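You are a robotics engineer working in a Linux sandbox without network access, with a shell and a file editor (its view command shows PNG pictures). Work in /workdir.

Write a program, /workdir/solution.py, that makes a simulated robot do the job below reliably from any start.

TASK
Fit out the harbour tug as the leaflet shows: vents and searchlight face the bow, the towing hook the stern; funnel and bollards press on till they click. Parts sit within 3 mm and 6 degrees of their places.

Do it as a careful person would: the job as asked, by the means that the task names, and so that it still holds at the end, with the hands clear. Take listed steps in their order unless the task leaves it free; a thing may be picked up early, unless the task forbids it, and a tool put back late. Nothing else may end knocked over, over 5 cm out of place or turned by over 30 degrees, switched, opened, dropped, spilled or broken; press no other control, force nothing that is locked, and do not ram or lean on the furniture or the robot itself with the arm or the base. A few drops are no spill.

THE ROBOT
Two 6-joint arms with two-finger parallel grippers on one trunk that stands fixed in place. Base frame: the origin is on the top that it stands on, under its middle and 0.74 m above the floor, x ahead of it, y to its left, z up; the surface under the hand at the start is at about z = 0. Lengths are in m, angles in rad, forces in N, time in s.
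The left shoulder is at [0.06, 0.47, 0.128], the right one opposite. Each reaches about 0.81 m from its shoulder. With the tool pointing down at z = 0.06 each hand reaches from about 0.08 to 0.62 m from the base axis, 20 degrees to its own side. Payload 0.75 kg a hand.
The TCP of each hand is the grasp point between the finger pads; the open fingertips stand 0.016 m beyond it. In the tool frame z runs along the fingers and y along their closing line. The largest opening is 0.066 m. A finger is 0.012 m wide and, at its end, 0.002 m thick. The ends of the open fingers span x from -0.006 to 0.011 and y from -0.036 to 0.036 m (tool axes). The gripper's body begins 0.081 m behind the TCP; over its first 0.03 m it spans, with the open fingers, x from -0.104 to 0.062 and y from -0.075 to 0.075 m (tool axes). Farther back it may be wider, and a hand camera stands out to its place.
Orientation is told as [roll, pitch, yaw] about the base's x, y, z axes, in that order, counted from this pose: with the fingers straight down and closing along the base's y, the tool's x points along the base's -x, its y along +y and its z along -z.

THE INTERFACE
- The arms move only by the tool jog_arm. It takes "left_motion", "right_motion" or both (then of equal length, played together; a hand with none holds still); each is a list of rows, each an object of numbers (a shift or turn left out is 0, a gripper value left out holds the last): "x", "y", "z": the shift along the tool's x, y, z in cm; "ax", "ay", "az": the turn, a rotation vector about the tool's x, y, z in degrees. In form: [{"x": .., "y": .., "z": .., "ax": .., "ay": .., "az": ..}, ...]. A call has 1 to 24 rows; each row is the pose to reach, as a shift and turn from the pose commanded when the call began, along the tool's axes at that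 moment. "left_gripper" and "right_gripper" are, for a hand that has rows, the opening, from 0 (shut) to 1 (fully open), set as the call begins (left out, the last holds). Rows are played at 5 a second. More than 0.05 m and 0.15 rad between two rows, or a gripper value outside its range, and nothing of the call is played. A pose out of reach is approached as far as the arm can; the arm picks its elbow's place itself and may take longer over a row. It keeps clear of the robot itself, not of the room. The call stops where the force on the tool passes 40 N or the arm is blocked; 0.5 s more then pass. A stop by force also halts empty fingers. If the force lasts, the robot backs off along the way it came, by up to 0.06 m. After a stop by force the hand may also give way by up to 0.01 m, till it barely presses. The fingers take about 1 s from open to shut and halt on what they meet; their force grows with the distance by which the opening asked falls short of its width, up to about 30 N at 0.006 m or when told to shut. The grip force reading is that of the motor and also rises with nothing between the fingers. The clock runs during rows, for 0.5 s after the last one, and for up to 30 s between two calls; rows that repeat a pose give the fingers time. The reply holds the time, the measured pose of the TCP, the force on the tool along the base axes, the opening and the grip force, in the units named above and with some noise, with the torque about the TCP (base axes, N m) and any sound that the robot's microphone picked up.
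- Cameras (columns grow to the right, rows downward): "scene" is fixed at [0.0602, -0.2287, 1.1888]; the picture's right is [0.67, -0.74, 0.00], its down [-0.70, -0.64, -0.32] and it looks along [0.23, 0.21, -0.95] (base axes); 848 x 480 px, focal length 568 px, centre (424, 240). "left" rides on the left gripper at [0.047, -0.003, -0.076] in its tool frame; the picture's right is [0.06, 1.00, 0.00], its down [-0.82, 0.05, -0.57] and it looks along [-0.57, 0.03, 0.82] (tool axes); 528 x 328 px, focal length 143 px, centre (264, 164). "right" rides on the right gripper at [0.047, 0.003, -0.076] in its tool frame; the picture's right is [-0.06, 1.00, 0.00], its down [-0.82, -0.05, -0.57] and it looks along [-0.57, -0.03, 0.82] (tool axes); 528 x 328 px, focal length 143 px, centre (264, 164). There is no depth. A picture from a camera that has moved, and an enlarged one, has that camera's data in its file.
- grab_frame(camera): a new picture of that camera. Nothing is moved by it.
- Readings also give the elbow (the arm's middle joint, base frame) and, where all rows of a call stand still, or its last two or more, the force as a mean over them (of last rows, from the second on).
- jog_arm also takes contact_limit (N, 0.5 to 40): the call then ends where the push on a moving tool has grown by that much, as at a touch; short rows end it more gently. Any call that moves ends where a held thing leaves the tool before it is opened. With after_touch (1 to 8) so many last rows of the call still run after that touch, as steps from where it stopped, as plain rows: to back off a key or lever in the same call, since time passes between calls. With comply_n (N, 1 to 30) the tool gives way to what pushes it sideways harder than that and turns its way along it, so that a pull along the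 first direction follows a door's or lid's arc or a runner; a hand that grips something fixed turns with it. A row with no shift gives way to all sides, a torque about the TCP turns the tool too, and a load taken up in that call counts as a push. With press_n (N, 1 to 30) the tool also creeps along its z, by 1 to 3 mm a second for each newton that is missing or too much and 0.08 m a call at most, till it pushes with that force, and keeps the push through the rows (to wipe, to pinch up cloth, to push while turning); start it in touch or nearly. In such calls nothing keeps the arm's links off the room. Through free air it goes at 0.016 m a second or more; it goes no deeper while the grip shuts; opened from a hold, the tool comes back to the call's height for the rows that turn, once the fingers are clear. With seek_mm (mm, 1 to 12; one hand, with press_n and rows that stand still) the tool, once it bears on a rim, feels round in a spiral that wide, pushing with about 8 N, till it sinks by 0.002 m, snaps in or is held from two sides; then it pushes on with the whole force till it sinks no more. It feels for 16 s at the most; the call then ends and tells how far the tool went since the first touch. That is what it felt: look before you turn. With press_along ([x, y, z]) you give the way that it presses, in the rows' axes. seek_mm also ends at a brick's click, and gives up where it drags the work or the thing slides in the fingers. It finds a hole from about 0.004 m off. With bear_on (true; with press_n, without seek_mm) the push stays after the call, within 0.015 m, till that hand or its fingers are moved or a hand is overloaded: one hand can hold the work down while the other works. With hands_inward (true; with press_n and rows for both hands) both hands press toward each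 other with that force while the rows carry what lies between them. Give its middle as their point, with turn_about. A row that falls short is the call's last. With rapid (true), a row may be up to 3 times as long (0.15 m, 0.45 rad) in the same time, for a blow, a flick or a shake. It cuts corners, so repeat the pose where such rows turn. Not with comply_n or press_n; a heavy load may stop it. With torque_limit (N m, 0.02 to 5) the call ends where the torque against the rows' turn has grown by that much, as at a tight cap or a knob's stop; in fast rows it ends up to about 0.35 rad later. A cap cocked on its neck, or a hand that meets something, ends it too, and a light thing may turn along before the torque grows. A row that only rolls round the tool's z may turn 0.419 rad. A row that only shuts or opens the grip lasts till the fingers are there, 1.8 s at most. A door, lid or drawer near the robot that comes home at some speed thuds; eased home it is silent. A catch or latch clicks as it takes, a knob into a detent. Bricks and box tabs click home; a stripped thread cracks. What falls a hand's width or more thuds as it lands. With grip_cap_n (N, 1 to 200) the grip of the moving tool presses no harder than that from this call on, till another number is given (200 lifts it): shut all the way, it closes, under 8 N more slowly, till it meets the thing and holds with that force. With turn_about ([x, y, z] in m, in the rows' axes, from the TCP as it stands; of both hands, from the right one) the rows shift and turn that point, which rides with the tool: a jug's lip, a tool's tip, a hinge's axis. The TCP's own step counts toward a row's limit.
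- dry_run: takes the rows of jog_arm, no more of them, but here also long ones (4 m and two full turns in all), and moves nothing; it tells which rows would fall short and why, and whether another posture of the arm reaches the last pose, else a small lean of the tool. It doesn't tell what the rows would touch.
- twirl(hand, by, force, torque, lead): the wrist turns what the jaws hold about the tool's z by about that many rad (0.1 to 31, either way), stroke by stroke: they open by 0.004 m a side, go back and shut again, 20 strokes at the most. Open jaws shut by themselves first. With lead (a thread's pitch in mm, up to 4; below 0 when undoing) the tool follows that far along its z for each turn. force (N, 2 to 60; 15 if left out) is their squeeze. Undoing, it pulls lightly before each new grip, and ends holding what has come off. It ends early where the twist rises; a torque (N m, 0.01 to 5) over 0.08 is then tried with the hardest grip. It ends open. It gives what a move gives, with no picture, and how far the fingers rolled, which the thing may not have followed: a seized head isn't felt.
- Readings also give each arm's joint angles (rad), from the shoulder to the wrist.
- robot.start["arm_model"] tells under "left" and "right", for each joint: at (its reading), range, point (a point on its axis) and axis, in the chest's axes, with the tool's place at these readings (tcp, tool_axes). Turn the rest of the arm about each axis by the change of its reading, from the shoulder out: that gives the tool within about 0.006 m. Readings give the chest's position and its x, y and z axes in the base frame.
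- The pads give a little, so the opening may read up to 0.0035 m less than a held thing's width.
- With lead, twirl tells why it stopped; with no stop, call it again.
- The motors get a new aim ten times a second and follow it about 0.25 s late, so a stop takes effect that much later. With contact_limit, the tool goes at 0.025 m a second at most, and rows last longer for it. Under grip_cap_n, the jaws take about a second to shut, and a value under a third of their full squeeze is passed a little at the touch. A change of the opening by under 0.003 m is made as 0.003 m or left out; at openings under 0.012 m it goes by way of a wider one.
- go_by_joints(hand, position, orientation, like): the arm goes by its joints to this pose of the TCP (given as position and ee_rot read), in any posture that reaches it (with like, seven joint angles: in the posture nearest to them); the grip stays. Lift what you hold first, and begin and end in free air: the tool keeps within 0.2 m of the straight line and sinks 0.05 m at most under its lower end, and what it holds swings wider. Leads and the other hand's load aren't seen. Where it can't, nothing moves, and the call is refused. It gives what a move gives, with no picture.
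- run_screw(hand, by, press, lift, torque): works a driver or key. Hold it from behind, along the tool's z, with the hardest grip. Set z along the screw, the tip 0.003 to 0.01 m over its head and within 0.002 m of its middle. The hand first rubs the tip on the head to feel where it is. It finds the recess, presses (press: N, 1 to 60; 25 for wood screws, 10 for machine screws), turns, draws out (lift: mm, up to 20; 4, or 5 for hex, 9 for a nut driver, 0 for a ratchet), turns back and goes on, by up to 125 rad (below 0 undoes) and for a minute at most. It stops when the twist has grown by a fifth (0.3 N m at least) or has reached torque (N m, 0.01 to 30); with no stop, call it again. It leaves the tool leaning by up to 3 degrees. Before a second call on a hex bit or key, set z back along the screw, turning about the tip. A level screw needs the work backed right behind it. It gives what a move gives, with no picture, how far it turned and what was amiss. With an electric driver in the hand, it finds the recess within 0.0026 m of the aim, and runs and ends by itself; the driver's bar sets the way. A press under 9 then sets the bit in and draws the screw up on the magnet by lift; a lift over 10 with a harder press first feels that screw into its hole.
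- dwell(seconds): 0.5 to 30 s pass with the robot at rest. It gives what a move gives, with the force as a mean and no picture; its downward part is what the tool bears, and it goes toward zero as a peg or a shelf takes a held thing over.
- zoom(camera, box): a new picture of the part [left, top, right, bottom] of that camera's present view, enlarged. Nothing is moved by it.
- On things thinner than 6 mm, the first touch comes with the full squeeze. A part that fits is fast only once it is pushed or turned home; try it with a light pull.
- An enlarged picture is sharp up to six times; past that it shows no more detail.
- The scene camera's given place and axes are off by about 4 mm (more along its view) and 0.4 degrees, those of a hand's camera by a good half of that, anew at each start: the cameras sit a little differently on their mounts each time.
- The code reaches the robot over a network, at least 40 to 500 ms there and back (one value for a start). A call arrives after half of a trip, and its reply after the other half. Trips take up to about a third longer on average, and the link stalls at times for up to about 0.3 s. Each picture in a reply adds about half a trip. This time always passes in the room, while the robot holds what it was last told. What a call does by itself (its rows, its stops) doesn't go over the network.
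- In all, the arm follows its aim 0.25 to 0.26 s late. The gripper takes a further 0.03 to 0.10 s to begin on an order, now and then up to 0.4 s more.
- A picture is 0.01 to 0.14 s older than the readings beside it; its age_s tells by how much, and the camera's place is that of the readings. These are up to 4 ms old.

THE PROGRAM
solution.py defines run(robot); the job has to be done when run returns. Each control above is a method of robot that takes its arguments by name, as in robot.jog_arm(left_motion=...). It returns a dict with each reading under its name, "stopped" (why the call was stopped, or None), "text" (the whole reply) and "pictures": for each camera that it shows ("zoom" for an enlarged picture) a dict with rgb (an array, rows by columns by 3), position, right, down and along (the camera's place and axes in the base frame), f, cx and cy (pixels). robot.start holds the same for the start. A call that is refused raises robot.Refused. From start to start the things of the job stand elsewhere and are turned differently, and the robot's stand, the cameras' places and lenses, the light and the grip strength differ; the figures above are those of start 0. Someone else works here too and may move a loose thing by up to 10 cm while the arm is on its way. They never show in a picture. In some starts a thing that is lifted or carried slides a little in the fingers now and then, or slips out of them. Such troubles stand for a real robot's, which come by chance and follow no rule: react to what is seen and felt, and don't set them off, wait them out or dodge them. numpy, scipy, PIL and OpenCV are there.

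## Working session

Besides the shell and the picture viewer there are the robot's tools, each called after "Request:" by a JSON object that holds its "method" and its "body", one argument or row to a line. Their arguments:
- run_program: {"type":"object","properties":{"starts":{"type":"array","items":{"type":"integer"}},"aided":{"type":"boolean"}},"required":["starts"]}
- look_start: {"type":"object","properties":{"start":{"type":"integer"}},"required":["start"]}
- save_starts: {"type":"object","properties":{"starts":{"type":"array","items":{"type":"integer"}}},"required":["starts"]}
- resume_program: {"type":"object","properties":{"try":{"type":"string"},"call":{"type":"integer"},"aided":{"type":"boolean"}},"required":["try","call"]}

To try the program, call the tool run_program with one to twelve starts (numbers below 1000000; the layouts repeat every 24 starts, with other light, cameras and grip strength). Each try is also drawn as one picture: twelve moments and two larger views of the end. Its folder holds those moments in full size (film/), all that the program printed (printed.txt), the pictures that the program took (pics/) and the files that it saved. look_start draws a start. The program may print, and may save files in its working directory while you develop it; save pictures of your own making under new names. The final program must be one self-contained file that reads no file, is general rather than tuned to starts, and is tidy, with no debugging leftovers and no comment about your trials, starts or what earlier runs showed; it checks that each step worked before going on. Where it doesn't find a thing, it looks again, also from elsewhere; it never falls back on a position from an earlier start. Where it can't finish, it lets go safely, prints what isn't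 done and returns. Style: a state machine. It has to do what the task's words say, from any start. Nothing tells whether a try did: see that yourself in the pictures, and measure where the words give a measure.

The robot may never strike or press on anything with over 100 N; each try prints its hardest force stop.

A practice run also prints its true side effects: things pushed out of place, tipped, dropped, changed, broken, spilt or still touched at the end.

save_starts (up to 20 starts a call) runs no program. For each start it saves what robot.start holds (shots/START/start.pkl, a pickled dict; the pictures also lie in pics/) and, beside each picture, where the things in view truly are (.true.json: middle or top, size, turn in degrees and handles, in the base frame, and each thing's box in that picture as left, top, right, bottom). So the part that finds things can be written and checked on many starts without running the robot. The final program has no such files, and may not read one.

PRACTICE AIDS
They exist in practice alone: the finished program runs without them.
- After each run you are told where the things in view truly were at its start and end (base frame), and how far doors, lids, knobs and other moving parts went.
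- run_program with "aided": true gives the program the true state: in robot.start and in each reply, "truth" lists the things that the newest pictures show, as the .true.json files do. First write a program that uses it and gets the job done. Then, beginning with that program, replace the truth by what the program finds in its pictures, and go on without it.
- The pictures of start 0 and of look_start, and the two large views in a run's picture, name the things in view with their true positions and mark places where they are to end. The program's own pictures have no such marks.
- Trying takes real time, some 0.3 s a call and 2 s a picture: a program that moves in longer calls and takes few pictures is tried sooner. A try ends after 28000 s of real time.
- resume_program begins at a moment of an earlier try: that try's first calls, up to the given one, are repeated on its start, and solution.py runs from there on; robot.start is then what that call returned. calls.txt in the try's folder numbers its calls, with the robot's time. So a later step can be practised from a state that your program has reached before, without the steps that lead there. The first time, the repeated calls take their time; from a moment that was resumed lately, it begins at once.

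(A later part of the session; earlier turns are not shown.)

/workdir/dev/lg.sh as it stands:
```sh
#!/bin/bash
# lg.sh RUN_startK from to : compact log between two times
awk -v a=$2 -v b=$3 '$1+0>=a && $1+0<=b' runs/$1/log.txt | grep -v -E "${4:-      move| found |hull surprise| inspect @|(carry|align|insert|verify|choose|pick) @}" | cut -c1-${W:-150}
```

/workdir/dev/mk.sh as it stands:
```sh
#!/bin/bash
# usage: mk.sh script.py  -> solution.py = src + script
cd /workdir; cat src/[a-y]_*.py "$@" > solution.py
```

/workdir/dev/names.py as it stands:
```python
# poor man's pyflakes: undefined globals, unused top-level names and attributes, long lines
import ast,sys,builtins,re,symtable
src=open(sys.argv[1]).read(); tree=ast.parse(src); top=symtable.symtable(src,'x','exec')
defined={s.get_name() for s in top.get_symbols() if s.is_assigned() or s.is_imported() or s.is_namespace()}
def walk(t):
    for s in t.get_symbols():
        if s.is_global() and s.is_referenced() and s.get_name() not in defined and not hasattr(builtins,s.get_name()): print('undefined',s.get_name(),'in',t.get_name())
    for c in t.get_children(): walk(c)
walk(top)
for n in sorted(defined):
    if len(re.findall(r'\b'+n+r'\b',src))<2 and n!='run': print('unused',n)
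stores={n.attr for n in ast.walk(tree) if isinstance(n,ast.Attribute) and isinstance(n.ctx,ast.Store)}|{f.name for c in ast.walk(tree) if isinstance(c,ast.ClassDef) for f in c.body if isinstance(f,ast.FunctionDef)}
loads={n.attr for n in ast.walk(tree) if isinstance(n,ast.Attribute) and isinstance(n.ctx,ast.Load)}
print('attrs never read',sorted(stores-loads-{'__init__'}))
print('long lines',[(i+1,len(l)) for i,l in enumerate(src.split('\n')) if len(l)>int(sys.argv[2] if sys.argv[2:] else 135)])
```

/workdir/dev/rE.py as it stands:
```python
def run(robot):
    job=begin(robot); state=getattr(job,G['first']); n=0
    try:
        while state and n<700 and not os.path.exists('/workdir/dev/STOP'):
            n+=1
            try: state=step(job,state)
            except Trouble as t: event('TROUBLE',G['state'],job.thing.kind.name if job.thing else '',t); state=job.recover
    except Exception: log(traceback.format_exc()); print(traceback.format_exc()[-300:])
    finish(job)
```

```bash
cd /workdir && sed -n 95,244p src/e_arm.py
```

```text
                  (5, 0.9, T[..., :3, 3] - 0.11 * T[..., :3, 2] - 0.01 * T[..., :3, 0]))
        return sum((np.arange(6) <= last) * (np.cross(centre[..., None, :] - places, -9.81 * mass * UP) * axes).sum(-1)
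                   for last, mass, centre in masses)


class Arm:
    """Moves one arm along true joint angles, allowing for its offsets, its sag and its friction."""

    def __init__(self, rig, side):
        self.rig, self.side = rig, side
        start = rig.robot.start
        self.motors, self.chain = (Chain(start["arm_model"][side], start["chest position"]) for _ in range(2))
        self.mount = inverse(self.told_pose()) @ camera_pose(start["pictures"][side])
        self.aim = self.told_pose()
        doubt = np.tile([1.0, 0.6, 1.0, 0.3], (6, 1))
        doubt[3:, 1] = 3.0
        self.habits = np.r_[USUAL_LEAD.ravel(), np.zeros(3)]
        self.habits_cov = np.diag(np.r_[1e-3 * doubt.ravel(), [STRAY] * 3] ** 2)
        self.load, self.shunned = None, []
        self.adrift = self.aim_guessed = True

    def told_pose(self):
        reading = self.rig.reading
        axes = Rotation.from_euler("xyz", reading[self.side + "_ee_rot"]).as_matrix() @ DOWNWARD
        return frame(reading[self.side + "_position"], axes)

    def told_joints(self):
        return self.motors.solve(self.told_pose())[0]

    def joints(self):
        q = self.told_joints()
        return q + self.rig.errors.of_joints(self, q)

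    def pose(self):
        return self.chain.pose(self.joints())

    def lens(self):
        """The camera's pose in the tool frame."""
        return self.mount @ from_twist(self.rig.errors.of_mount(self))

    def opening(self):
        return self.rig.reading[self.side + "_grip_width"]

    def pushes_down(self):
        return self.rig.reading[self.side + "_force"][2]

    def lead_terms(self, q, sense):
        weight = self.chain.weight(q)
        return np.stack([np.ones_like(weight), weight, sense, sense * np.abs(weight)], -1)

    def forget_stray(self, kept):
        scale = np.r_[np.ones(24), [kept] * 3]
        self.habits = scale * self.habits
        self.habits_cov = np.outer(scale, scale) * self.habits_cov + np.diag(1 - scale ** 2) * STRAY ** 2

    def learn_habits(self, sense, stuck):
        """Learns how the joints trail their aims, from those that turned or stuck as a move through free air ended."""
        q = self.told_joints()
        terms, lead = self.lead_terms(q, sense), self.motors.solve(self.aim)[0] - q
        yields = np.linalg.inv(self.motors.jacobian(q))[:, :3]
        for j in np.nonzero(sense)[0]:
            row = np.r_[np.outer(np.eye(6)[j], terms[j]).ravel(), -yields[j]]
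            pull = self.habits_cov @ row
            doubt, miss = row @ pull + 0.0025 ** 2, lead[j] - row @ self.habits
            if miss ** 2 < 14 * doubt and (not stuck[j] or miss * sense[j] > 0):
                self.habits = self.habits + pull * miss / doubt
                self.habits_cov = self.habits_cov - np.outer(pull, pull) / doubt

    def take_up(self):
        """Gives the arm a known aim, a little above where it stands, if the robot finds a way there."""
        self.adrift, here = False, self.told_pose()
        for aim in (shifted(here, 0.02 * UP), here):
            try:
                self.rig.call("go_by_joints", hand=self.side, position=aim[:3, 3].tolist(),
                              orientation=Rotation.from_matrix(aim[:3, :3] @ DOWNWARD).as_euler("xyz").tolist(),
                              like=self.rig.reading[self.side + "_joint angles"])
            except Trouble:
                continue
            self.aim, self.aim_guessed = aim, False
            return

    def play(self, aims, opening=None, **options):
        """Sends poses to the motors as rows; tells why the arm was stopped, if it was."""
        if opening is not None:
            options[self.side + "_gripper"] = float(np.clip(opening / FULL_OPENING, 0, 1))
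        while len(aims):
            rows, last = [], self.aim
            for aim in aims[:24]:
                twist = to_twist(inverse(self.aim) @ aim)
                if rows and np.linalg.norm(twist[3:]) > 2.6:
                    break
                rows.append(dict(zip(("x", "y", "z", "ax", "ay", "az"), np.r_[twist[:3] * 100, twist[3:] / DEG].tolist())))
                last = aim
            reading = self.rig.call("jog_arm", **{self.side + "_motion": rows}, **options)
            self.aim, aims = last, aims[len(rows):]
            if reading["stopped"] or "out of reach" in reading["text"]:
                for arm in self.rig.arms.values():
                    arm.aim, arm.adrift, arm.aim_guessed = arm.told_pose(), True, True
                return reading["stopped"] or "the arm fell short"
        return None

    def follow(self, path, pace=0.04, push=None, opening=None, rest=0, **options):
        """Goes along true joint angles at pace m a row; push is a force to bear on something with at the end."""
        if self.adrift:
            raise Trouble("the arm was stopped")
        here, path = self.told_joints(), np.atleast_2d(path)
        path = np.r_[[here], path - self.rig.errors.of_joints(self, path)]
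        sense = np.clip(np.diff(path, axis=0) / 0.0015, -1, 1)
        for k in range(1, len(sense)):
            sense[k] = np.where(np.abs(sense[k]) < 1, np.clip(sense[k - 1] + 2 * sense[k], -1, 1), sense[k])
        self.forget_stray(STRAY_KEPT ** (1 + len(sense) / 6))
        aims = path[1:] + (self.lead_terms(path[1:], sense) * self.habits[:24].reshape(6, 4)).sum(-1)
        if push is not None:
            aims[-1] += self.chain.jacobian(path[-1])[:3].T @ push / JOINT_STIFFNESS
        aims = np.r_[[self.motors.solve(shifted(self.aim, self.habits[24:]))[0]], aims]
        fine = np.concatenate([np.linspace(a, b, int(np.abs(b - a).max() / 0.02) + 2)[1:] for a, b in zip(aims, aims[1:])])
        fine = np.r_[aims[:1], fine]
        poses = self.motors.pose(fine)
        turn = Rotation.from_matrix(np.swapaxes(poses[:-1, :3, :3], 1, 2) @ poses[1:, :3, :3]).magnitude()
        shift = np.linalg.norm(np.diff(poses[:, :3, 3], axis=0), axis=1)
        length = np.r_[0, np.cumsum(np.maximum(shift / pace, turn / min(0.14, 8 * pace)) + 1e-9)]
        marks = np.linspace(0, length[-1], int(np.ceil(length[-1])) + 1)[1:]
        rows = self.motors.pose(np.array([np.interp(marks, length, joint) for joint in fine.T]).T)
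        rows[:, :3, 3] -= self.habits[24:]
        stopped = self.play(list(rows) + [rows[-1]] * rest, opening, **options)
        if not self.adrift and push is None and not options:
            turned, least = (self.told_joints() - here, 0.0015) if len(path) < 6 else (path[-1] - path[-4], 0.015)
            stuck = (np.abs(turned) <= least) & (np.abs(path[-1] - here) > 0.002) & (len(path) < 6)
            self.learn_habits(np.where(stuck, np.sign(path[-1] - here), np.sign(turned) * (np.abs(turned) > least)), stuck)
        return stopped

    def straight(self, start, end):
        """Joint angles along a straight line between two tool poses, or None where it leaves the reach."""
        shift, turn = gap(start, end)
        shares = np.linspace(0, 1, int(max(shift / 0.012, turn / 0.08)) + 2)[1:]
        path, slack = self.chain.solve(np.array([blend(start, end, share) for share in shares]))
        jumps = np.abs(np.diff(np.r_[[self.chain.solve(start)[0]], path], axis=0)).max()
        return path if slack.min() > -0.03 and jumps < 0.6 else None

    def slide(self, target, pace=0.02, **options):
        """Takes the tool straight to a pose."""
        path = self.straight(self.pose(), target)
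        if path is None:
            raise Trouble("the way leaves the arm's reach")
        return self.follow(path, pace, **options)

    def set_fingers(self, opening, force=200):
        for _ in range(3):
            if not self.play([self.aim] * (3 + int(abs(opening - self.opening()) / 0.012)), opening, grip_cap_n=force):
                break
```

```bash
cd /workdir && W=170 dev/lg.sh 027_start57 275 330 | head -30; for d in runs/027_*; do echo "$d: $(cut -c1-70 $d/events.txt | grep -v 'seated False search' | head -12 | tr '\n' ';')"; done | cut -c1-700
```

```text
 276.0    ground [-0.9 -0.3  0.4 -0.   0.1 -0. ]
 276.0    #105 seated True radio receiver sup0.82 n276 tint0.43 sh1.00 s91 [-0.3 -0.4 -0.8  0.6 -0.1 -0.6] v [-277.]
 276.0 plan_move @215
 276.0 approach @215 bollard left w12 [31d o9 c11.1 sk16|33d o7 c4.8] stage [462.  29.   7.]
 292.0    #106 confirm bollard sup0.66 n140 tint0.59 sh1.00 s53 [ 2.  -1.5  1.6 -0.2 -0.1 -0.4]
 292.0 EVENT TROUBLE pick bollard the way leaves the arm's reach
 292.0 recover @219
 292.0 plan_move @219
 292.0 approach @219 bollard left w12 [31d o9 c9.4 sk16|30d o16 c2.7] stage [464.  28.   9.]
 304.4    #107 confirm bollard sup0.61 n115 tint0.69 sh0.94 s47 [ 0.5  1.8 -1.4  0.   0.1 -0.4]
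 315.0    grasp True bollard w 13.0 of 12.0
 328.0    #108 grip sup0.63 n191 tint0.70 sh1.00 s45 [ 1.1 -0.4 -2.2  0.8  0.1 -1. ] w 12.8
 328.0 set_down @236
runs/027_start36: ;
runs/027_start37: 313s shove bollard;341s look_about bollard;
runs/027_start38: 146s    grasp False ballast weight w 0.0 of 26.0;149s look_about ballast weight;300s    grasp False bollard w 0.0 of 12.0;302s look_about bollard;
runs/027_start42: 882s    grasp False cowl vent w 0.0 of 9.4;886s look_about cowl vent;906s look_about cowl vent;923s look_about cowl vent;964s look_about cowl vent;995s    #256 FACING cowl vent [  0.  -8. -28.   1.];1003s look_about cowl vent;1032s    #263 FACING cowl vent [  0.  -8. -26.   1.];1041s look_about cowl vent;1080s look_about cowl vent;1110s    #278 FACING cowl vent [  0. -10. -19.   3.];1119s look_about cowl vent;
runs/027_start43: ;
runs/027_start44: 266s    #103 seated False radio receiver sup0.74 n191 tint0.53 sh0.85 ;782s TROUBLE carry funnel stopped in row 1 (left hand): the held thing;784s find_dropped funnel;791s look_about funnel;986s mend searchlight;1002s    click False searchlight F 23;
runs/027_start45: 1134s TROUBLE pick wheelhouse roof stopped in row 3 (right hand): the ;1136s find_dropped wheelhouse roof;1142s look_about wheelhouse roof;1334s grip not seen mast 269;1338s grip not seen mast 271;1342s grip not seen mast 272;1348s grip not seen mast 273;1363s grip not seen mast 275;1399s grip not seen mast 279;1447s grip not seen mast 285;1452s grip not seen mast 287;1458s grip not seen mast 288;
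runs/027_start46: 935s mend searchlight;978s mend searchlight;994s    click False searchlight F 20;1013s mend searchlight;
runs/027_start47: 654s    click False bollard F 33;687s TROUBLE press bollard stopped in row 11 (right hand): the force o;883s look_about anchor winch;1132s grip not seen cowl vent 247;
runs/027_start51: 215s TROUBLE carry ballast weight stopped in row 1 (left hand): the he;217s find_dropped ballast weight;225s look_about ballast weight;483s TROUBLE carry deckhouse stopped in row 1 (right hand): the held t;485s find_dropped deckhouse;493s look_about deckhouse;718s    #146 seated False bollard sup0.18 n210 tint0.00 sh0.98 s-38 [-;718s feel bollard;
runs/027_start54: 327s    grasp False radio receiver w 0.0 of 28.0;330s look_about radio receiver;
runs/027_start57: 292s TROUBLE pick bollard the way leaves the arm's reach;886s look_about cowl vent;
```

```bash
cd /workdir && cat src/[a-y]_*.py > /tmp/pure.py; python3 dev/names.py /tmp/pure.py; dev/mk.sh dev/log.py dev/rE.py; rm -f dev/STOP; cp -r src /tmp/src_028; df -h /workdir | tail -1; du -sh runs
```

```text
attrs never read []
long lines []
/dev/vda        252G  4.6G   77G   6% /
3.1G	runs
```

Request:
{"method": "run_program", "body": {
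  "starts": [48,49,50,52,55,58,59,66,69,70,71,81]
}}

```text
start 48: the program ran to its end; ended at 1338 s after 778 calls; force stops 0; side effects: none; picture: runs/028_start48/film.png
truly, at the start (base frame, m): ballast weight middle [0.018, 0.192, 0.011], turned -165.0 degrees; drive motor middle [0.306, 0.299, 0.014], turned -124.0 degrees; battery pack middle [0.329, -0.242, 0.013], turned 24.0 degrees; radio receiver middle [0.201, 0.097, 0.011], turned -62.0 degrees; engine casing middle [0.361, 0.419, 0.023], turned 109.0 degrees; cowl vent middle [0.075, 0.16, 0.021], turned -115.0 degrees; cowl vent middle [0.468, 0.276, 0.021], turned -164.0 degrees; deckhouse middle [0.553, -0.135, 0.025], turned -80.0 degrees; wheelhouse middle [0.54, -0.328, 0.02], turned -83.0 degrees; wheelhouse roof middle [0.331, -0.337, 0.01], turned 64.0 degrees; tug searchlight middle [0.018, -0.122, 0.013], turned -95.0 degrees; anchor winch middle [0.205, -0.11, 0.015], turned 132.0 degrees; towing post middle [0.526, 0.216, 0.014], turned -101.0 degrees; lifeboat middle [0.524, 0.418, 0.013], turned -30.0 degrees; funnel middle [0.169, 0.249, 0.016], turned 69.0 degrees; deck bollard middle [0.16, -0.008, 0.008], turned 118.0 degrees
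truly, at the end (base frame, m): ballast weight middle [0.37, 0.087, 0.075], turned -90.0 degrees; radio receiver middle [0.37, -0.013, 0.075], turned -90.0 degrees; engine casing middle [0.369, 0.109, 0.087], turned -90.0 degrees; cowl vent middle [0.388, 0.132, 0.121], turned -90.0 degrees; cowl vent middle [0.352, 0.132, 0.121], turned -90.0 degrees; deckhouse middle [0.369, 0.007, 0.089], turned -90.0 degrees; wheelhouse middle [0.37, -0.01, 0.126], turned 90.0 degrees; wheelhouse roof middle [0.37, -0.01, 0.15], turned 90.0 degrees; tug searchlight middle [0.37, -0.01, 0.164], turned -90.0 degrees; mast middle [0.37, -0.06, 0.143], turned -90.0 degrees; anchor winch middle [0.37, -0.105, 0.093], turned -90.0 degrees; towing post middle [0.37, 0.174, 0.092], turned -90.0 degrees; lifeboat middle [0.37, 0.225, 0.091], turned 90.0 degrees; funnel middle [0.369, 0.089, 0.131], turned 73.0 degrees; deck bollard middle [0.41, -0.072, 0.089], turned -160.0 degrees; deck bollard middle [0.407, 0.215, 0.089], turned 168.0 degrees
The tug is fitted out.
fitted 20 time 1337.9 real 1718 cpu 100

start 49: the program ran to its end; ended at 3736 s after 2426 calls; force stops 0; side effects: none; picture: runs/028_start49/film.png
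truly, at the start (base frame, m): ballast weight middle [0.21, 0.341, 0.011], turned 164.0 degrees; drive motor middle [0.057, 0.148, 0.014], turned 134.0 degrees; battery pack middle [0.483, 0.123, 0.013], turned 29.0 degrees; radio receiver middle [0.287, 0.1, 0.011], turned -126.0 degrees; engine casing middle [0.414, 0.354, 0.023], turned 121.0 degrees; cowl vent middle [0.264, 0.341, 0.021], turned -173.0 degrees; cowl vent middle [0.1, 0.348, 0.021], turned 92.0 degrees; deckhouse middle [0.345, -0.264, 0.025], turned -85.0 degrees; wheelhouse middle [0.208, -0.11, 0.02], turned -124.0 degrees; wheelhouse roof middle [0.179, -0.309, 0.01], turned 26.0 degrees; tug searchlight middle [0.22, -0.022, 0.013], turned 93.0 degrees; mast middle [0.552, -0.3, 0.065], turned 1.0 degrees; anchor winch middle [0.429, -0.186, 0.015], turned 47.0 degrees; towing post middle [0.496, -0.016, 0.014], turned -146.0 degrees; lifeboat middle [0.228, 0.248, 0.013], turned 137.0 degrees; funnel middle [0.489, 0.043, 0.016], turned 155.0 degrees
truly, at the end (base frame, m): engine casing middle [0.37, 0.109, 0.087], turned -90.0 degrees; cowl vent middle [0.388, 0.132, 0.121], turned -91.0 degrees; cowl vent middle [0.352, 0.132, 0.121], turned -90.0 degrees; deckhouse middle [0.369, 0.008, 0.089], turned -90.0 degrees; wheelhouse middle [0.37, -0.008, 0.126], turned 90.0 degrees; wheelhouse roof middle [0.369, -0.008, 0.15], turned -90.0 degrees; tug searchlight middle [0.37, 0.015, 0.159], turned 92.0 degrees; mast middle [0.552, -0.3, 0.065], turned 1.0 degrees; anchor winch middle [0.37, -0.105, 0.093], turned 90.0 degrees; towing post middle [0.37, 0.174, 0.092], turned -90.0 degrees; lifeboat middle [0.37, 0.225, 0.091], turned 90.0 degrees; funnel middle [0.37, 0.089, 0.131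], turned -147.0 degrees; deck bollard middle [0.41, -0.072, 0.089], turned -170.0 degrees; deck bollard middle [0.333, 0.215, 0.089], turned 27.0 degrees; deck bollard middle [0.407, 0.215, 0.089], turned 175.0 degrees; deck bollard middle [0.33, -0.072, 0.089], turned -25.0 degrees
Not fitted: searchlight, mast
fitted 18 time 3736.1 real 4094 cpu 329

start 50: the program ran to its end; ended at 942 s after 729 calls; force stops 0; side effects: none; picture: runs/028_start50/film.png
truly, at the start (base frame, m): ballast weight middle [0.125, -0.012, 0.011], turned 100.0 degrees; drive motor middle [0.274, 0.407, 0.014], turned 7.0 degrees; battery pack middle [0.496, -0.105, 0.013], turned 117.0 degrees; radio receiver middle [0.167, -0.349, 0.011], turned 153.0 degrees; engine casing middle [0.463, 0.346, 0.023], turned -39.0 degrees; cowl vent middle [0.491, 0.14, 0.021], turned -39.0 degrees; cowl vent middle [0.495, 0.21, 0.021], turned 157.0 degrees; deckhouse middle [0.493, 0.005, 0.025], turned -13.0 degrees; wheelhouse middle [0.259, -0.357, 0.02], turned -151.0 degrees; wheelhouse roof middle [0.211, -0.203, 0.01], turned 91.0 degrees; tug searchlight middle [0.203, -0.097, 0.013], turned 109.0 degrees; mast middle [0.448, -0.222, 0.065], turned -137.0 degrees; anchor winch middle [0.094, -0.159, 0.015], turned -4.0 degrees; towing post middle [0.154, 0.321, 0.014], turned 54.0 degrees; lifeboat middle [0.2, -0.045, 0.013], turned -150.0 degrees; funnel middle [0.252, 0.264, 0.016], turned 148.0 degrees
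truly, at the end (base frame, m): ballast weight middle [0.37, 0.088, 0.075], turned 90.0 degrees; battery pack middle [0.37, 0.028, 0.077], turned 90.0 degrees; engine casing middle [0.371, 0.108, 0.087], turned -90.0 degrees; cowl vent middle [0.353, 0.131, 0.121], turned -90.0 degrees; cowl vent middle [0.389, 0.131, 0.121], turned -90.0 degrees; deckhouse middle [0.369, 0.007, 0.089], turned -90.0 degrees; wheelhouse middle [0.369, -0.01, 0.126], turned 90.0 degrees; wheelhouse roof middle [0.369, -0.01, 0.15], turned 90.0 degrees; tug searchlight middle [0.369, -0.011, 0.164], turned -91.0 degrees; mast middle [0.37, -0.06, 0.143], turned -88.0 degrees; anchor winch middle [0.37, -0.105, 0.093], turned 91.0 degrees; towing post middle [0.37, 0.174, 0.092], turned -90.0 degrees; lifeboat middle [0.37, 0.225, 0.091], turned -91.0 degrees; funnel middle [0.371, 0.088, 0.131], turned -134.0 degrees; deck bollard middle [0.333, 0.215, 0.089], turned 45.0 degrees; deck bollard middle [0.33, -0.072, 0.089], turned -37.0 degrees
The tug is fitted out.
fitted 20 time 942.0 real 1306 cpu 89

start 52: the program ran to its end; ended at 1059 s after 793 calls; force stops 0; side effects: none; picture: runs/028_start52/film.png
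truly, at the start (base frame, m): ballast weight middle [0.394, 0.202, 0.011], turned 71.0 degrees; drive motor middle [0.277, 0.121, 0.014], turned -36.0 degrees; battery pack middle [0.467, -0.208, 0.013], turned 88.0 degrees; radio receiver middle [0.094, -0.175, 0.011], turned -145.0 degrees; engine casing middle [0.073, 0.104, 0.023], turned 171.0 degrees; cowl vent middle [0.469, 0.05, 0.021], turned 103.0 degrees; cowl vent middle [0.445, 0.191, 0.021], turned 67.0 degrees; deckhouse middle [0.121, -0.029, 0.025], turned -27.0 degrees; wheelhouse roof middle [0.582, -0.312, 0.01], turned 170.0 degrees; tug searchlight middle [0.421, -0.412, 0.013], turned -96.0 degrees; mast middle [0.336, -0.325, 0.065], turned 173.0 degrees; anchor winch middle [0.235, -0.12, 0.015], turned -180.0 degrees; towing post middle [0.193, 0.183, 0.014], turned 68.0 degrees; lifeboat middle [0.272, 0.333, 0.013], turned 82.0 degrees; funnel middle [0.467, 0.263, 0.016], turned 43.0 degrees; deck bollard middle [0.07, 0.224, 0.008], turned 112.0 degrees
truly, at the end (base frame, m): engine casing middle [0.369, 0.009, 0.087], turned -90.0 degrees; cowl vent middle [0.388, 0.032, 0.121], turned -90.0 degrees; cowl vent middle [0.352, 0.033, 0.121], turned -90.0 degrees; deckhouse middle [0.37, -0.093, 0.089], turned -90.0 degrees; wheelhouse middle [0.37, -0.109, 0.126], turned 90.0 degrees; wheelhouse roof middle [0.37, -0.109, 0.15], turned 90.0 degrees; tug searchlight middle [0.37, -0.11, 0.164], turned -90.0 degrees; mast middle [0.37, -0.16, 0.143], turned -90.0 degrees; anchor winch middle [0.37, -0.205, 0.093], turned -90.0 degrees; towing post middle [0.37, 0.074, 0.092], turned -89.0 degrees; lifeboat middle [0.37, 0.125, 0.091], turned 90.0 degrees; funnel middle [0.369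, -0.011, 0.131], turned 86.0 degrees; deck bollard middle [0.407, 0.115, 0.089], turned 59.0 degrees; deck bollard middle [0.333, 0.115, 0.089], turned -1.0 degrees; deck bollard middle [0.41, -0.172, 0.089], turned -175.0 degrees; deck bollard middle [0.33, -0.172, 0.089], turned -13.0 degrees
The tug is fitted out.
fitted 20 time 1058.6 real 1506 cpu 124

start 55: the program ran to its end; ended at 3115 s after 2117 calls; force stops 0; side effects: none; picture: runs/028_start55/film.png
truly, at the start (base frame, m): ballast weight middle [0.14, 0.234, 0.011], turned -35.0 degrees; drive motor middle [0.337, 0.423, 0.014], turned 7.0 degrees; battery pack middle [0.12, -0.15, 0.013], turned -154.0 degrees; radio receiver middle [0.088, -0.243, 0.011], turned 82.0 degrees; engine casing middle [0.286, 0.304, 0.023], turned 73.0 degrees; cowl vent middle [0.026, 0.187, 0.021], turned -28.0 degrees; cowl vent middle [0.155, 0.334, 0.021], turned -108.0 degrees; deckhouse middle [0.3, -0.248, 0.025], turned 72.0 degrees; wheelhouse middle [0.164, 0.004, 0.02], turned -56.0 degrees; wheelhouse roof middle [0.412, -0.036, 0.01], turned 115.0 degrees; tug searchlight middle [0.399, -0.243, 0.013], turned 29.0 degrees; mast middle [0.358, 0.039, 0.065], turned 44.0 degrees; anchor winch middle [0.169, -0.225, 0.015], turned 126.0 degrees; towing post middle [0.166, 0.069, 0.014], turned -125.0 degrees; lifeboat middle [0.401, 0.187, 0.013], turned 93.0 degrees; funnel middle [0.214, 0.445, 0.016], turned 0.0 degrees
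truly, at the end (base frame, m): engine casing middle [0.27, 0.108, 0.087], turned -90.0 degrees; cowl vent middle [0.288, 0.132, 0.121], turned -90.0 degrees; cowl vent middle [0.252, 0.132, 0.121], turned -90.0 degrees; deckhouse middle [0.271, 0.008, 0.089], turned -90.0 degrees; wheelhouse middle [0.271, -0.008, 0.126], turned -90.0 degrees; wheelhouse roof middle [0.275, -0.048, 0.103], turned -91.0 degrees; tug searchlight middle [0.271, -0.006, 0.158], turned -90.0 degrees; mast middle [0.27, -0.06, 0.143], turned -89.0 degrees; anchor winch middle [0.27, -0.105, 0.093], turned -90.0 degrees; towing post middle [0.27, 0.174, 0.092], turned -90.0 degrees; lifeboat middle [0.27, 0.225, 0.091], turned -90.0 degrees; funnel middle [0.27, 0.088, 0.131], turned -148.0 degrees; deck bollard middle [0.31, -0.072, 0.089], turned 170.0 degrees; deck bollard middle [0.23, -0.072, 0.089], turned -33.0 degrees; deck bollard middle [0.233, 0.215, 0.089], turned -3.0 degrees; deck bollard middle [0.307, 0.215, 0.089], turned -176.0 degrees
Not fitted: searchlight
fitted 19 time 3114.6 real 3735 cpu 228

start 58: the program ran to its end; ended at 1151 s after 853 calls; force stops 0; side effects: none; picture: runs/028_start58/film.png
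truly, at the start (base frame, m): ballast weight middle [0.122, 0.011, 0.011], turned 130.0 degrees; drive motor middle [0.206, 0.201, 0.014], turned -110.0 degrees; battery pack middle [0.093, -0.172, 0.013], turned 50.0 degrees; radio receiver middle [0.16, -0.061, 0.011], turned -42.0 degrees; engine casing middle [0.313, 0.321, 0.023], turned -89.0 degrees; cowl vent middle [0.105, 0.18, 0.021], turned -71.0 degrees; cowl vent middle [0.213, 0.265, 0.021], turned 139.0 degrees; deckhouse middle [0.214, -0.239, 0.025], turned -124.0 degrees; wheelhouse middle [0.421, -0.064, 0.02], turned 150.0 degrees; wheelhouse roof middle [0.536, -0.248, 0.01], turned 172.0 degrees; tug searchlight middle [0.168, -0.118, 0.013], turned 102.0 degrees; mast middle [0.42, 0.024, 0.065], turned -14.0 degrees; anchor winch middle [0.026, -0.119, 0.015], turned -161.0 degrees; towing post middle [0.377, 0.132, 0.014], turned -53.0 degrees; lifeboat middle [-0.007, 0.177, 0.013], turned -156.0 degrees; funnel middle [0.367, 0.056, 0.016], turned -90.0 degrees
truly, at the end (base frame, m): battery pack middle [0.27, -0.022, 0.077], turned 90.0 degrees; engine casing middle [0.269, 0.058, 0.087], turned -90.0 degrees; cowl vent middle [0.287, 0.081, 0.121], turned -90.0 degrees; cowl vent middle [0.252, 0.081, 0.121], turned -90.0 degrees; deckhouse middle [0.27, -0.043, 0.089], turned -90.0 degrees; wheelhouse middle [0.269, -0.06, 0.126], turned 90.0 degrees; wheelhouse roof middle [0.269, -0.06, 0.15], turned -90.0 degrees; tug searchlight middle [0.269, -0.06, 0.164], turned -90.0 degrees; mast middle [0.27, -0.11, 0.143], turned 92.0 degrees; anchor winch middle [0.27, -0.155, 0.093], turned -89.0 degrees; towing post middle [0.27, 0.124, 0.092], turned -90.0 degrees; lifeboat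 middle [0.27, 0.175, 0.091], turned -90.0 degrees; funnel middle [0.269, 0.038, 0.131], turned -115.0 degrees; deck bollard middle [0.233, 0.165, 0.089], turned -126.0 degrees; deck bollard middle [0.307, 0.165, 0.089], turned -171.0 degrees; deck bollard middle [0.23, -0.122, 0.089], turned -27.0 degrees
The tug is fitted out.
fitted 20 time 1150.6 real 1601 cpu 120

start 59: the program ran to its end; ended at 1033 s after 809 calls; force stops 0; side effects: none; picture: runs/028_start59/film.png
truly, at the start (base frame, m): ballast weight middle [0.226, 0.144, 0.011], turned -83.0 degrees; drive motor middle [0.439, 0.121, 0.014], turned -177.0 degrees; battery pack middle [0.053, -0.095, 0.013], turned -173.0 degrees; radio receiver middle [0.252, -0.448, 0.011], turned -39.0 degrees; engine casing middle [0.204, 0.275, 0.023], turned 63.0 degrees; cowl vent middle [0.207, -0.143, 0.021], turned -63.0 degrees; cowl vent middle [0.201, 0.03, 0.021], turned -102.0 degrees; deckhouse middle [0.369, -0.358, 0.025], turned 168.0 degrees; wheelhouse middle [0.142, -0.302, 0.02], turned -101.0 degrees; wheelhouse roof middle [-0.051, -0.285, 0.01], turned -112.0 degrees; tug searchlight middle [0.232, -0.015, 0.013], turned -134.0 degrees; mast middle [0.44, -0.249, 0.065], turned -149.0 degrees; anchor winch middle [0.195, -0.201, 0.015], turned 111.0 degrees; towing post middle [0.153, -0.03, 0.014], turned -40.0 degrees; lifeboat middle [0.426, -0.001, 0.013], turned 0.0 degrees; funnel middle [0.331, 0.233, 0.016], turned 8.0 degrees
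truly, at the end (base frame, m): ballast weight middle [0.32, -0.062, 0.075], turned -90.0 degrees; drive motor middle [0.32, -0.021, 0.078], turned 90.0 degrees; engine casing middle [0.319, -0.041, 0.087], turned -90.0 degrees; cowl vent middle [0.301, -0.018, 0.121], turned -91.0 degrees; cowl vent middle [0.337, -0.018, 0.121], turned -89.0 degrees; deckhouse middle [0.32, -0.143, 0.089], turned -90.0 degrees; wheelhouse middle [0.319, -0.159, 0.126], turned 90.0 degrees; wheelhouse roof middle [0.319, -0.16, 0.15], turned -90.0 degrees; tug searchlight middle [0.319, -0.161, 0.164], turned -91.0 degrees; mast middle [0.32, -0.21, 0.143], turned 89.0 degrees; anchor winch middle [0.32, -0.255, 0.093], turned 90.0 degrees; towing post middle [0.32, 0.024, 0.092], turned -89.0 degrees; lifeboat middle [0.32, 0.075, 0.091], turned -90.0 degrees; funnel middle [0.319, -0.061, 0.131], turned 91.0 degrees; deck bollard middle [0.357, 0.065, 0.089], turned -166.0 degrees; deck bollard middle [0.36, -0.222, 0.089], turned -150.0 degrees
The tug is fitted out.
fitted 20 time 1032.5 real 1454 cpu 89

start 66: the program ran to its end; ended at 1645 s after 995 calls; force stops 0; side effects: none; picture: runs/028_start66/film.png
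truly, at the start (base frame, m): ballast weight middle [0.14, 0.196, 0.011], turned -38.0 degrees; drive motor middle [0.256, 0.298, 0.014], turned -126.0 degrees; battery pack middle [0.51, 0.081, 0.013], turned -62.0 degrees; radio receiver middle [0.258, -0.041, 0.011], turned 31.0 degrees; engine casing middle [0.355, 0.314, 0.023], turned -21.0 degrees; cowl vent middle [0.258, 0.021, 0.021], turned 70.0 degrees; cowl vent middle [0.241, 0.438, 0.021], turned 165.0 degrees; deckhouse middle [0.16, -0.121, 0.025], turned -15.0 degrees; wheelhouse middle [0.261, 0.146, 0.02], turned -179.0 degrees; wheelhouse roof middle [0.252, -0.268, 0.01], turned 75.0 degrees; tug searchlight middle [0.221, 0.012, 0.013], turned -75.0 degrees; mast middle [0.113, -0.202, 0.065], turned 23.0 degrees; anchor winch middle [0.28, -0.137, 0.015], turned 121.0 degrees; towing post middle [0.198, 0.35, 0.014], turned -72.0 degrees; lifeboat middle [0.057, 0.333, 0.013], turned 156.0 degrees; funnel middle [0.5, 0.31, 0.016], turned 128.0 degrees
truly, at the end (base frame, m): battery pack middle [0.37, 0.028, 0.077], turned -90.0 degrees; engine casing middle [0.37, 0.109, 0.087], turned -90.0 degrees; cowl vent middle [0.351, 0.132, 0.121], turned -90.0 degrees; cowl vent middle [0.387, 0.132, 0.121], turned -90.0 degrees; deckhouse middle [0.37, 0.008, 0.089], turned -90.0 degrees; wheelhouse middle [0.37, -0.008, 0.126], turned 90.0 degrees; wheelhouse roof middle [0.37, -0.007, 0.15], turned -90.0 degrees; tug searchlight middle [0.37, -0.007, 0.164], turned -90.0 degrees; mast middle [0.37, -0.06, 0.143], turned 89.0 degrees; anchor winch middle [0.37, -0.105, 0.093], turned -90.0 degrees; towing post middle [0.37, 0.175, 0.092], turned -90.0 degrees; lifeboat middle [0.37,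 0.225, 0.091], turned -90.0 degrees; funnel middle [0.37, 0.089, 0.131], turned -173.0 degrees; deck bollard middle [0.407, 0.215, 0.089], turned -153.0 degrees; deck bollard middle [0.333, 0.215, 0.089], turned 2.0 degrees; deck bollard middle [0.41, -0.072, 0.089], turned 168.0 degrees
The tug is fitted out.
fitted 20 time 1644.5 real 2159 cpu 111

start 69: the program ran to its end; ended at 1137 s after 847 calls; force stops 0; side effects: none; picture: runs/028_start69/film.png
truly, at the start (base frame, m): ballast weight middle [0.181, 0.107, 0.011], turned 39.0 degrees; drive motor middle [0.466, 0.267, 0.014], turned 175.0 degrees; battery pack middle [0.506, -0.098, 0.013], turned -120.0 degrees; radio receiver middle [0.227, -0.015, 0.011], turned 16.0 degrees; engine casing middle [0.332, 0.342, 0.023], turned -40.0 degrees; cowl vent middle [0.055, 0.23, 0.021], turned -136.0 degrees; cowl vent middle [0.223, 0.354, 0.021], turned -167.0 degrees; deckhouse middle [0.058, -0.254, 0.025], turned -179.0 degrees; wheelhouse middle [0.271, -0.125, 0.02], turned -80.0 degrees; wheelhouse roof middle [0.538, -0.252, 0.01], turned -162.0 degrees; tug searchlight middle [0.269, -0.26, 0.013], turned -74.0 degrees; mast middle [0.527, 0.078, 0.065], turned -34.0 degrees; anchor winch middle [0.36, -0.29, 0.015], turned 27.0 degrees; towing post middle [0.131, 0.191, 0.014], turned -139.0 degrees; lifeboat middle [0.558, 0.382, 0.013], turned 33.0 degrees; funnel middle [0.275, 0.1, 0.016], turned -94.0 degrees
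truly, at the end (base frame, m): engine casing middle [0.369, 0.109, 0.087], turned -90.0 degrees; cowl vent middle [0.387, 0.133, 0.121], turned -90.0 degrees; cowl vent middle [0.351, 0.133, 0.121], turned -90.0 degrees; deckhouse middle [0.37, 0.007, 0.089], turned -90.0 degrees; wheelhouse middle [0.369, -0.009, 0.126], turned -91.0 degrees; wheelhouse roof middle [0.369, -0.01, 0.15], turned -91.0 degrees; tug searchlight middle [0.369, -0.01, 0.164], turned -91.0 degrees; mast middle [0.37, -0.06, 0.143], turned 88.0 degrees; anchor winch middle [0.37, -0.105, 0.093], turned -90.0 degrees; towing post middle [0.37, 0.174, 0.092], turned -90.0 degrees; lifeboat middle [0.37, 0.225, 0.091], turned -90.0 degrees; funnel middle [0.369, 0.089, 0.131], turned 159.0 degrees; deck bollard middle [0.333, 0.215, 0.089], turned 113.0 degrees; deck bollard middle [0.41, -0.072, 0.089], turned -151.0 degrees; deck bollard middle [0.407, 0.215, 0.089], turned 6.0 degrees; deck bollard middle [0.33, -0.072, 0.089], turned -25.0 degrees
The tug is fitted out.
fitted 20 time 1137.1 real 1690 cpu 264

start 70: the program ran to its end; ended at 1303 s after 853 calls; force stops 0; side effects: none; picture: runs/028_start70/film.png
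truly, at the start (base frame, m): ballast weight middle [0.342, 0.27, 0.011], turned 122.0 degrees; drive motor middle [0.273, -0.01, 0.014], turned 177.0 degrees; battery pack middle [0.091, -0.245, 0.013], turned 52.0 degrees; radio receiver middle [0.205, -0.154, 0.011], turned 60.0 degrees; engine casing middle [0.349, 0.41, 0.023], turned 98.0 degrees; cowl vent middle [0.282, 0.287, 0.021], turned 173.0 degrees; cowl vent middle [0.293, 0.107, 0.021], turned -68.0 degrees; deckhouse middle [0.594, -0.337, 0.025], turned 15.0 degrees; wheelhouse middle [0.189, -0.094, 0.02], turned 83.0 degrees; wheelhouse roof middle [0.353, -0.314, 0.01], turned 84.0 degrees; tug searchlight middle [0.05, -0.303, 0.013], turned -167.0 degrees; mast middle [0.467, -0.171, 0.065], turned -13.0 degrees; anchor winch middle [0.332, -0.245, 0.015], turned -122.0 degrees; towing post middle [0.204, 0.154, 0.014], turned -82.0 degrees; lifeboat middle [0.472, 0.3, 0.013], turned 79.0 degrees; funnel middle [0.475, 0.155, 0.016], turned 67.0 degrees
truly, at the end (base frame, m): drive motor middle [0.37, 0.08, 0.078], turned -90.0 degrees; radio receiver middle [0.37, -0.063, 0.075], turned -90.0 degrees; engine casing middle [0.369, 0.059, 0.087], turned -90.0 degrees; cowl vent middle [0.387, 0.082, 0.121], turned -90.0 degrees; cowl vent middle [0.351, 0.082, 0.121], turned -90.0 degrees; deckhouse middle [0.369, -0.043, 0.089], turned -90.0 degrees; wheelhouse middle [0.369, -0.06, 0.126], turned 90.0 degrees; wheelhouse roof middle [0.369, -0.06, 0.15], turned -90.0 degrees; tug searchlight middle [0.368, -0.061, 0.164], turned -90.0 degrees; mast middle [0.37, -0.11, 0.143], turned -90.0 degrees; anchor winch middle [0.37, -0.155, 0.093], turned 90.0 degrees; towing post middle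 [0.37, 0.124, 0.092], turned -90.0 degrees; lifeboat middle [0.37, 0.175, 0.091], turned -90.0 degrees; funnel middle [0.369, 0.039, 0.131], turned -129.0 degrees; deck bollard middle [0.41, -0.122, 0.089], turned -132.0 degrees; deck bollard middle [0.407, 0.165, 0.089], turned 160.0 degrees
The tug is fitted out.
fitted 20 time 1302.6 real 1804 cpu 182

start 71: the program ran to its end; ended at 1305 s after 934 calls; force stops 1, the hardest at 40 N; side effects: none; picture: runs/028_start71/film.png
truly, at the start (base frame, m): ballast weight middle [0.396, 0.364, 0.011], turned 72.0 degrees; drive motor middle [0.203, 0.385, 0.014], turned 116.0 degrees; battery pack middle [0.368, -0.314, 0.013], turned 116.0 degrees; radio receiver middle [0.236, 0.139, 0.011], turned 42.0 degrees; engine casing middle [0.308, 0.493, 0.023], turned -174.0 degrees; cowl vent middle [0.147, 0.195, 0.021], turned 139.0 degrees; cowl vent middle [0.279, 0.095, 0.021], turned -63.0 degrees; deckhouse middle [0.563, -0.254, 0.025], turned -176.0 degrees; wheelhouse middle [0.169, -0.131, 0.02], turned -32.0 degrees; wheelhouse roof middle [0.491, -0.01, 0.01], turned 97.0 degrees; tug searchlight middle [0.229, -0.14, 0.013], turned 63.0 degrees; mast middle [0.472, -0.157, 0.065], turned -146.0 degrees; anchor winch middle [0.334, -0.261, 0.015], turned -121.0 degrees; funnel middle [0.164, 0.104, 0.016], turned 1.0 degrees; deck bollard middle [0.263, 0.224, 0.008], turned -117.0 degrees; deck bollard middle [0.247, -0.069, 0.008], turned 151.0 degrees
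truly, at the end (base frame, m): ballast weight middle [0.37, 0.137, 0.075], turned -90.0 degrees; drive motor middle [0.37, 0.18, 0.078], turned 90.0 degrees; battery pack middle [0.37, 0.078, 0.077], turned -90.0 degrees; engine casing middle [0.37, 0.159, 0.087], turned -90.0 degrees; cowl vent middle [0.387, 0.182, 0.121], turned -90.0 degrees; cowl vent middle [0.352, 0.182, 0.121], turned -90.0 degrees; deckhouse middle [0.369, 0.057, 0.089], turned -90.0 degrees; wheelhouse middle [0.369, 0.041, 0.126], turned 90.0 degrees; wheelhouse roof middle [0.369, 0.041, 0.15], turned 90.0 degrees; tug searchlight middle [0.369, 0.041, 0.164], turned -90.0 degrees; mast middle [0.37, -0.01, 0.143], turned 90.0 degrees; anchor winch middle [0.37, -0.055, 0.093], turned 90.0 degrees; towing post middle [0.37, 0.224, 0.092], turned -90.0 degrees; lifeboat middle [0.37, 0.275, 0.091], turned -90.0 degrees; funnel middle [0.37, 0.139, 0.131], turned -166.0 degrees; deck bollard middle [0.33, -0.022, 0.089], turned -152.0 degrees
The tug is fitted out.
fitted 20 time 1305.3 real 1846 cpu 164

start 81: the program ran to its end; ended at 1327 s after 891 calls; force stops 0; side effects: none; picture: runs/028_start81/film.png
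truly, at the start (base frame, m): ballast weight middle [0.233, -0.091, 0.011], turned -155.0 degrees; drive motor middle [0.397, 0.235, 0.014], turned -105.0 degrees; battery pack middle [0.189, 0.028, 0.013], turned 9.0 degrees; radio receiver middle [0.122, -0.064, 0.011], turned -125.0 degrees; engine casing middle [0.368, 0.398, 0.023], turned -41.0 degrees; cowl vent middle [0.498, 0.075, 0.021], turned 110.0 degrees; cowl vent middle [0.184, 0.128, 0.021], turned 65.0 degrees; deckhouse middle [0.425, -0.357, 0.025], turned -4.0 degrees; wheelhouse middle [0.265, 0.132, 0.02], turned -19.0 degrees; wheelhouse roof middle [0.07, -0.236, 0.01], turned 145.0 degrees; tug searchlight middle [0.324, -0.34, 0.013], turned -78.0 degrees; mast middle [0.44, -0.288, 0.065], turned -69.0 degrees; anchor winch middle [0.236, -0.251, 0.015], turned 91.0 degrees; towing post middle [0.485, -0.103, 0.014], turned 162.0 degrees; lifeboat middle [0.269, 0.322, 0.013], turned 7.0 degrees; funnel middle [0.223, 0.395, 0.016], turned 127.0 degrees
truly, at the end (base frame, m): ballast weight middle [0.37, 0.037, 0.075], turned 91.0 degrees; battery pack middle [0.37, -0.021, 0.077], turned -90.0 degrees; radio receiver middle [0.37, -0.064, 0.075], turned -90.0 degrees; engine casing middle [0.37, 0.058, 0.087], turned -90.0 degrees; cowl vent middle [0.388, 0.081, 0.121], turned -91.0 degrees; cowl vent middle [0.352, 0.081, 0.121], turned -90.0 degrees; deckhouse middle [0.37, -0.042, 0.089], turned -90.0 degrees; wheelhouse middle [0.369, -0.059, 0.126], turned -90.0 degrees; wheelhouse roof middle [0.369, -0.059, 0.15], turned 90.0 degrees; tug searchlight middle [0.369, -0.059, 0.164], turned -90.0 degrees; mast middle [0.37, -0.11, 0.143], turned -90.0 degrees; anchor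 winch middle [0.37, -0.155, 0.093], turned 91.0 degrees; towing post middle [0.37, 0.124, 0.092], turned -90.0 degrees; lifeboat middle [0.37, 0.175, 0.091], turned 90.0 degrees; funnel middle [0.37, 0.038, 0.131], turned 58.0 degrees; deck bollard middle [0.333, 0.165, 0.089], turned -11.0 degrees
The tug is fitted out.
fitted 20 time 1326.8 real 1719 cpu 95
```

```bash
cd /workdir; for d in runs/028_*; do echo "$d: $(cut -c1-60 $d/events.txt | sed 's/  */ /g' | head -9 | tr '\n' ';')"; done | cut -c10-460; t=$(grep -m1 "approach.*searchl" runs/028_start49/log.txt | awk '{print $1}'); W=130 dev/lg.sh 028_start49 $t 4000 "      move| found |hull surprise| inspect @|(carry|align|insert|verify|choose|pick) @" | head -30
```

```text
start48: 234s TROUBLE carry ballast weight stopped in row 5 (left han;236s find_dropped ballast weight;244s look_about ballast weight;
start49: 1266s #253 FACING searchlight [ 0. -67. 12. -70.];1266s #253 seated False searchlight sup0.73 n197 tint0.83;1269s #256 FACING searchlight [ 0. -107. 42. -107.];1269s #256 seated False searchlight sup0.66 n226 tint0.67;1274s #259 FACING searchlight [ 0. -148. 63. -165.];1274s #259 seated False searchlight sup0.63 n242 tint0.76;1274s mend searchlight;1378s #279 seated False searchlight sup0.17 n176 tint0.13;1378s feel searchlight;
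start50: ;
start52: 366s look_about bollard;
start55: 1155s grasp False mast w 13.2 of 6.5;1158s look_about mast;1385s #315 seated False searchlight sup0.19 n291 tint0.28;1389s #318 FACING searchlight [ 0. -61. 2. -71.];1389s #318 seated False searchlight sup0.17 n228 tint0.09;1398s #321 FACING searchlight [ 0. -40. 8. -69.];1398s #321 seated False searchlight sup0.20 n285 tint0.12;1398s mend searchlight;1398s look_about searchlight;
start58: 534s TROUBLE carry bollard stopped in row 5 (right hand): th;536s find_dropped bollard;542s look_about bollard;
start59: ;
start66: 1554s #328 seated False mast sup0.58 n194 tint0.93 sh1.00;
start69: 1009s grasp False mast w 0.0 of 6.5;1012s look_about mast;1055s #256 seated False mast sup0.36 n231 tint0.37 sh1.00;1055s feel mast;1062s #258 FACING mast [ 0. 16.];1062s #258 seated False mast sup0.21 n304 tint0.38 sh1.00;1065s #260 FACING mast [ 0. 22.];1065s #260 seated False mast sup0.24 n264 tint0.48 sh1.00;1065s mend mast;
start70: 241s look_about battery pack;
start71: 623s TROUBLE press bollard stopped in row 9 (right hand): th;
start81: 295s #106 seated False ballast weight sup0.90 n136 tint0.;304s #108 seated False ballast weight sup0.79 n158 tint0.;314s #110 seated False ballast weight sup0.82 n209 tint0.;314s mend ballast weight;
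1228.2    ground [ 0.   0.1 -0.1  0.1 -0.  -0. ]
1228.2    #245 seated True wheelhouse roof sup0.72 n364 tint0.83 sh1.00 s145 [ 0.7  0.4 -0.   0.  -0.  -0.2] v [-301.]
1228.2 plan_move @767
1228.2 approach @767 searchlight right w15 [15d o14 c0.3 sk0|15d o14 c0.3] seat [220. -20.  15.]
1237.9    #246 confirm searchlight sup0.68 n130 tint0.72 sh1.00 s63 [ 0.5 -0.9 -0.2  0.1  0.  -0.8]
1246.7    grasp True searchlight w 13.6 of 15.0
1250.9    #247 grip sup0.65 n197 tint0.12 sh1.00 s18 [-1.  -0.1 -0.9 -0.1 -2.7  0.1] w 13.6
1250.9    ground [-0.3 -0.5  0.4  0.   0.1 -0.1]
1257.2    bear 2.5 left -0.6 at [-0.7 -0.2  1.8 -0.2  0.1  0.2]
1258.7    bear 7.0 left 1.4 at [-0.5  0.2  1.4 -0.  -0.2  0.1]
1258.7    #250 grip sup0.68 n196 tint0.13 sh1.00 s21 [-0.2  0.1  0.2 -0.1 -0.3  0. ] w 13.6
1258.7    TRY searchlight True 1 [-0.4 -0.   1.1 -0.3 -0.3  0.1] rise 1.2 lean 18
1266.0    ground [-0.5 -1.1 -0.8  0.  -0.1  0.4]
1266.0 EVENT    #253 FACING searchlight [  0. -67.  12. -70.]
1266.0 EVENT    #253 seated False searchlight sup0.73 n197 tint0.83 sh1.00 s76 [-0.3  0.2 -0.3 -0.  -0.1  0.2] v [-67.  12. -70.]
1269.2    ground [ 0.  -1.6  0.2 -0.4  0.1  0.2]
1269.2 EVENT    #256 FACING searchlight [   0. -107.   42. -107.]
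1269.2 EVENT    #256 seated False searchlight sup0.66 n226 tint0.67 sh0.99 s72 [-0.4 -0.  -0.3 -0.  -0.1 -0.1] v [-107.   42. -107
1273.5    ground [-1.5 -1.1 -0.2  0.4 -0.  -0.3]
1273.5 EVENT    #259 FACING searchlight [   0. -148.   63. -165.]
1273.5 EVENT    #259 seated False searchlight sup0.63 n242 tint0.76 sh0.89 s79 [ 2.   1.1 -2.9 -0.9 -3.5  0.1] v [-148.   63. -165
1273.5 mend @802
1273.5 EVENT mend searchlight
1273.5 plan_move @802
1273.5 approach @802 searchlight right w15 [15d o14 c1.8 side sk0|15d o14 c0.3] stage [369.  -9. 163.]
1279.0    #260 confirm searchlight sup0.85 n130 tint0.81 sh1.00 s88 [-0.  -0.3  0.7 -0.1 -0.1 -0.1]
1289.0    grasp True searchlight w 13.6 of 15.0
1294.3    #261 grip sup0.82 n196 tint0.46 sh1.00 s52 [  2.6  -0.    0.1  -0.1 -11.5  -0.6] w 13.6
1296.1    #262 grip sup0.85 n187 tint0.50 sh1.00 s56 [ 0.   0.  -0.  -0.  -0.1 -0. ] w 13.6
1296.1 set_down @817
```

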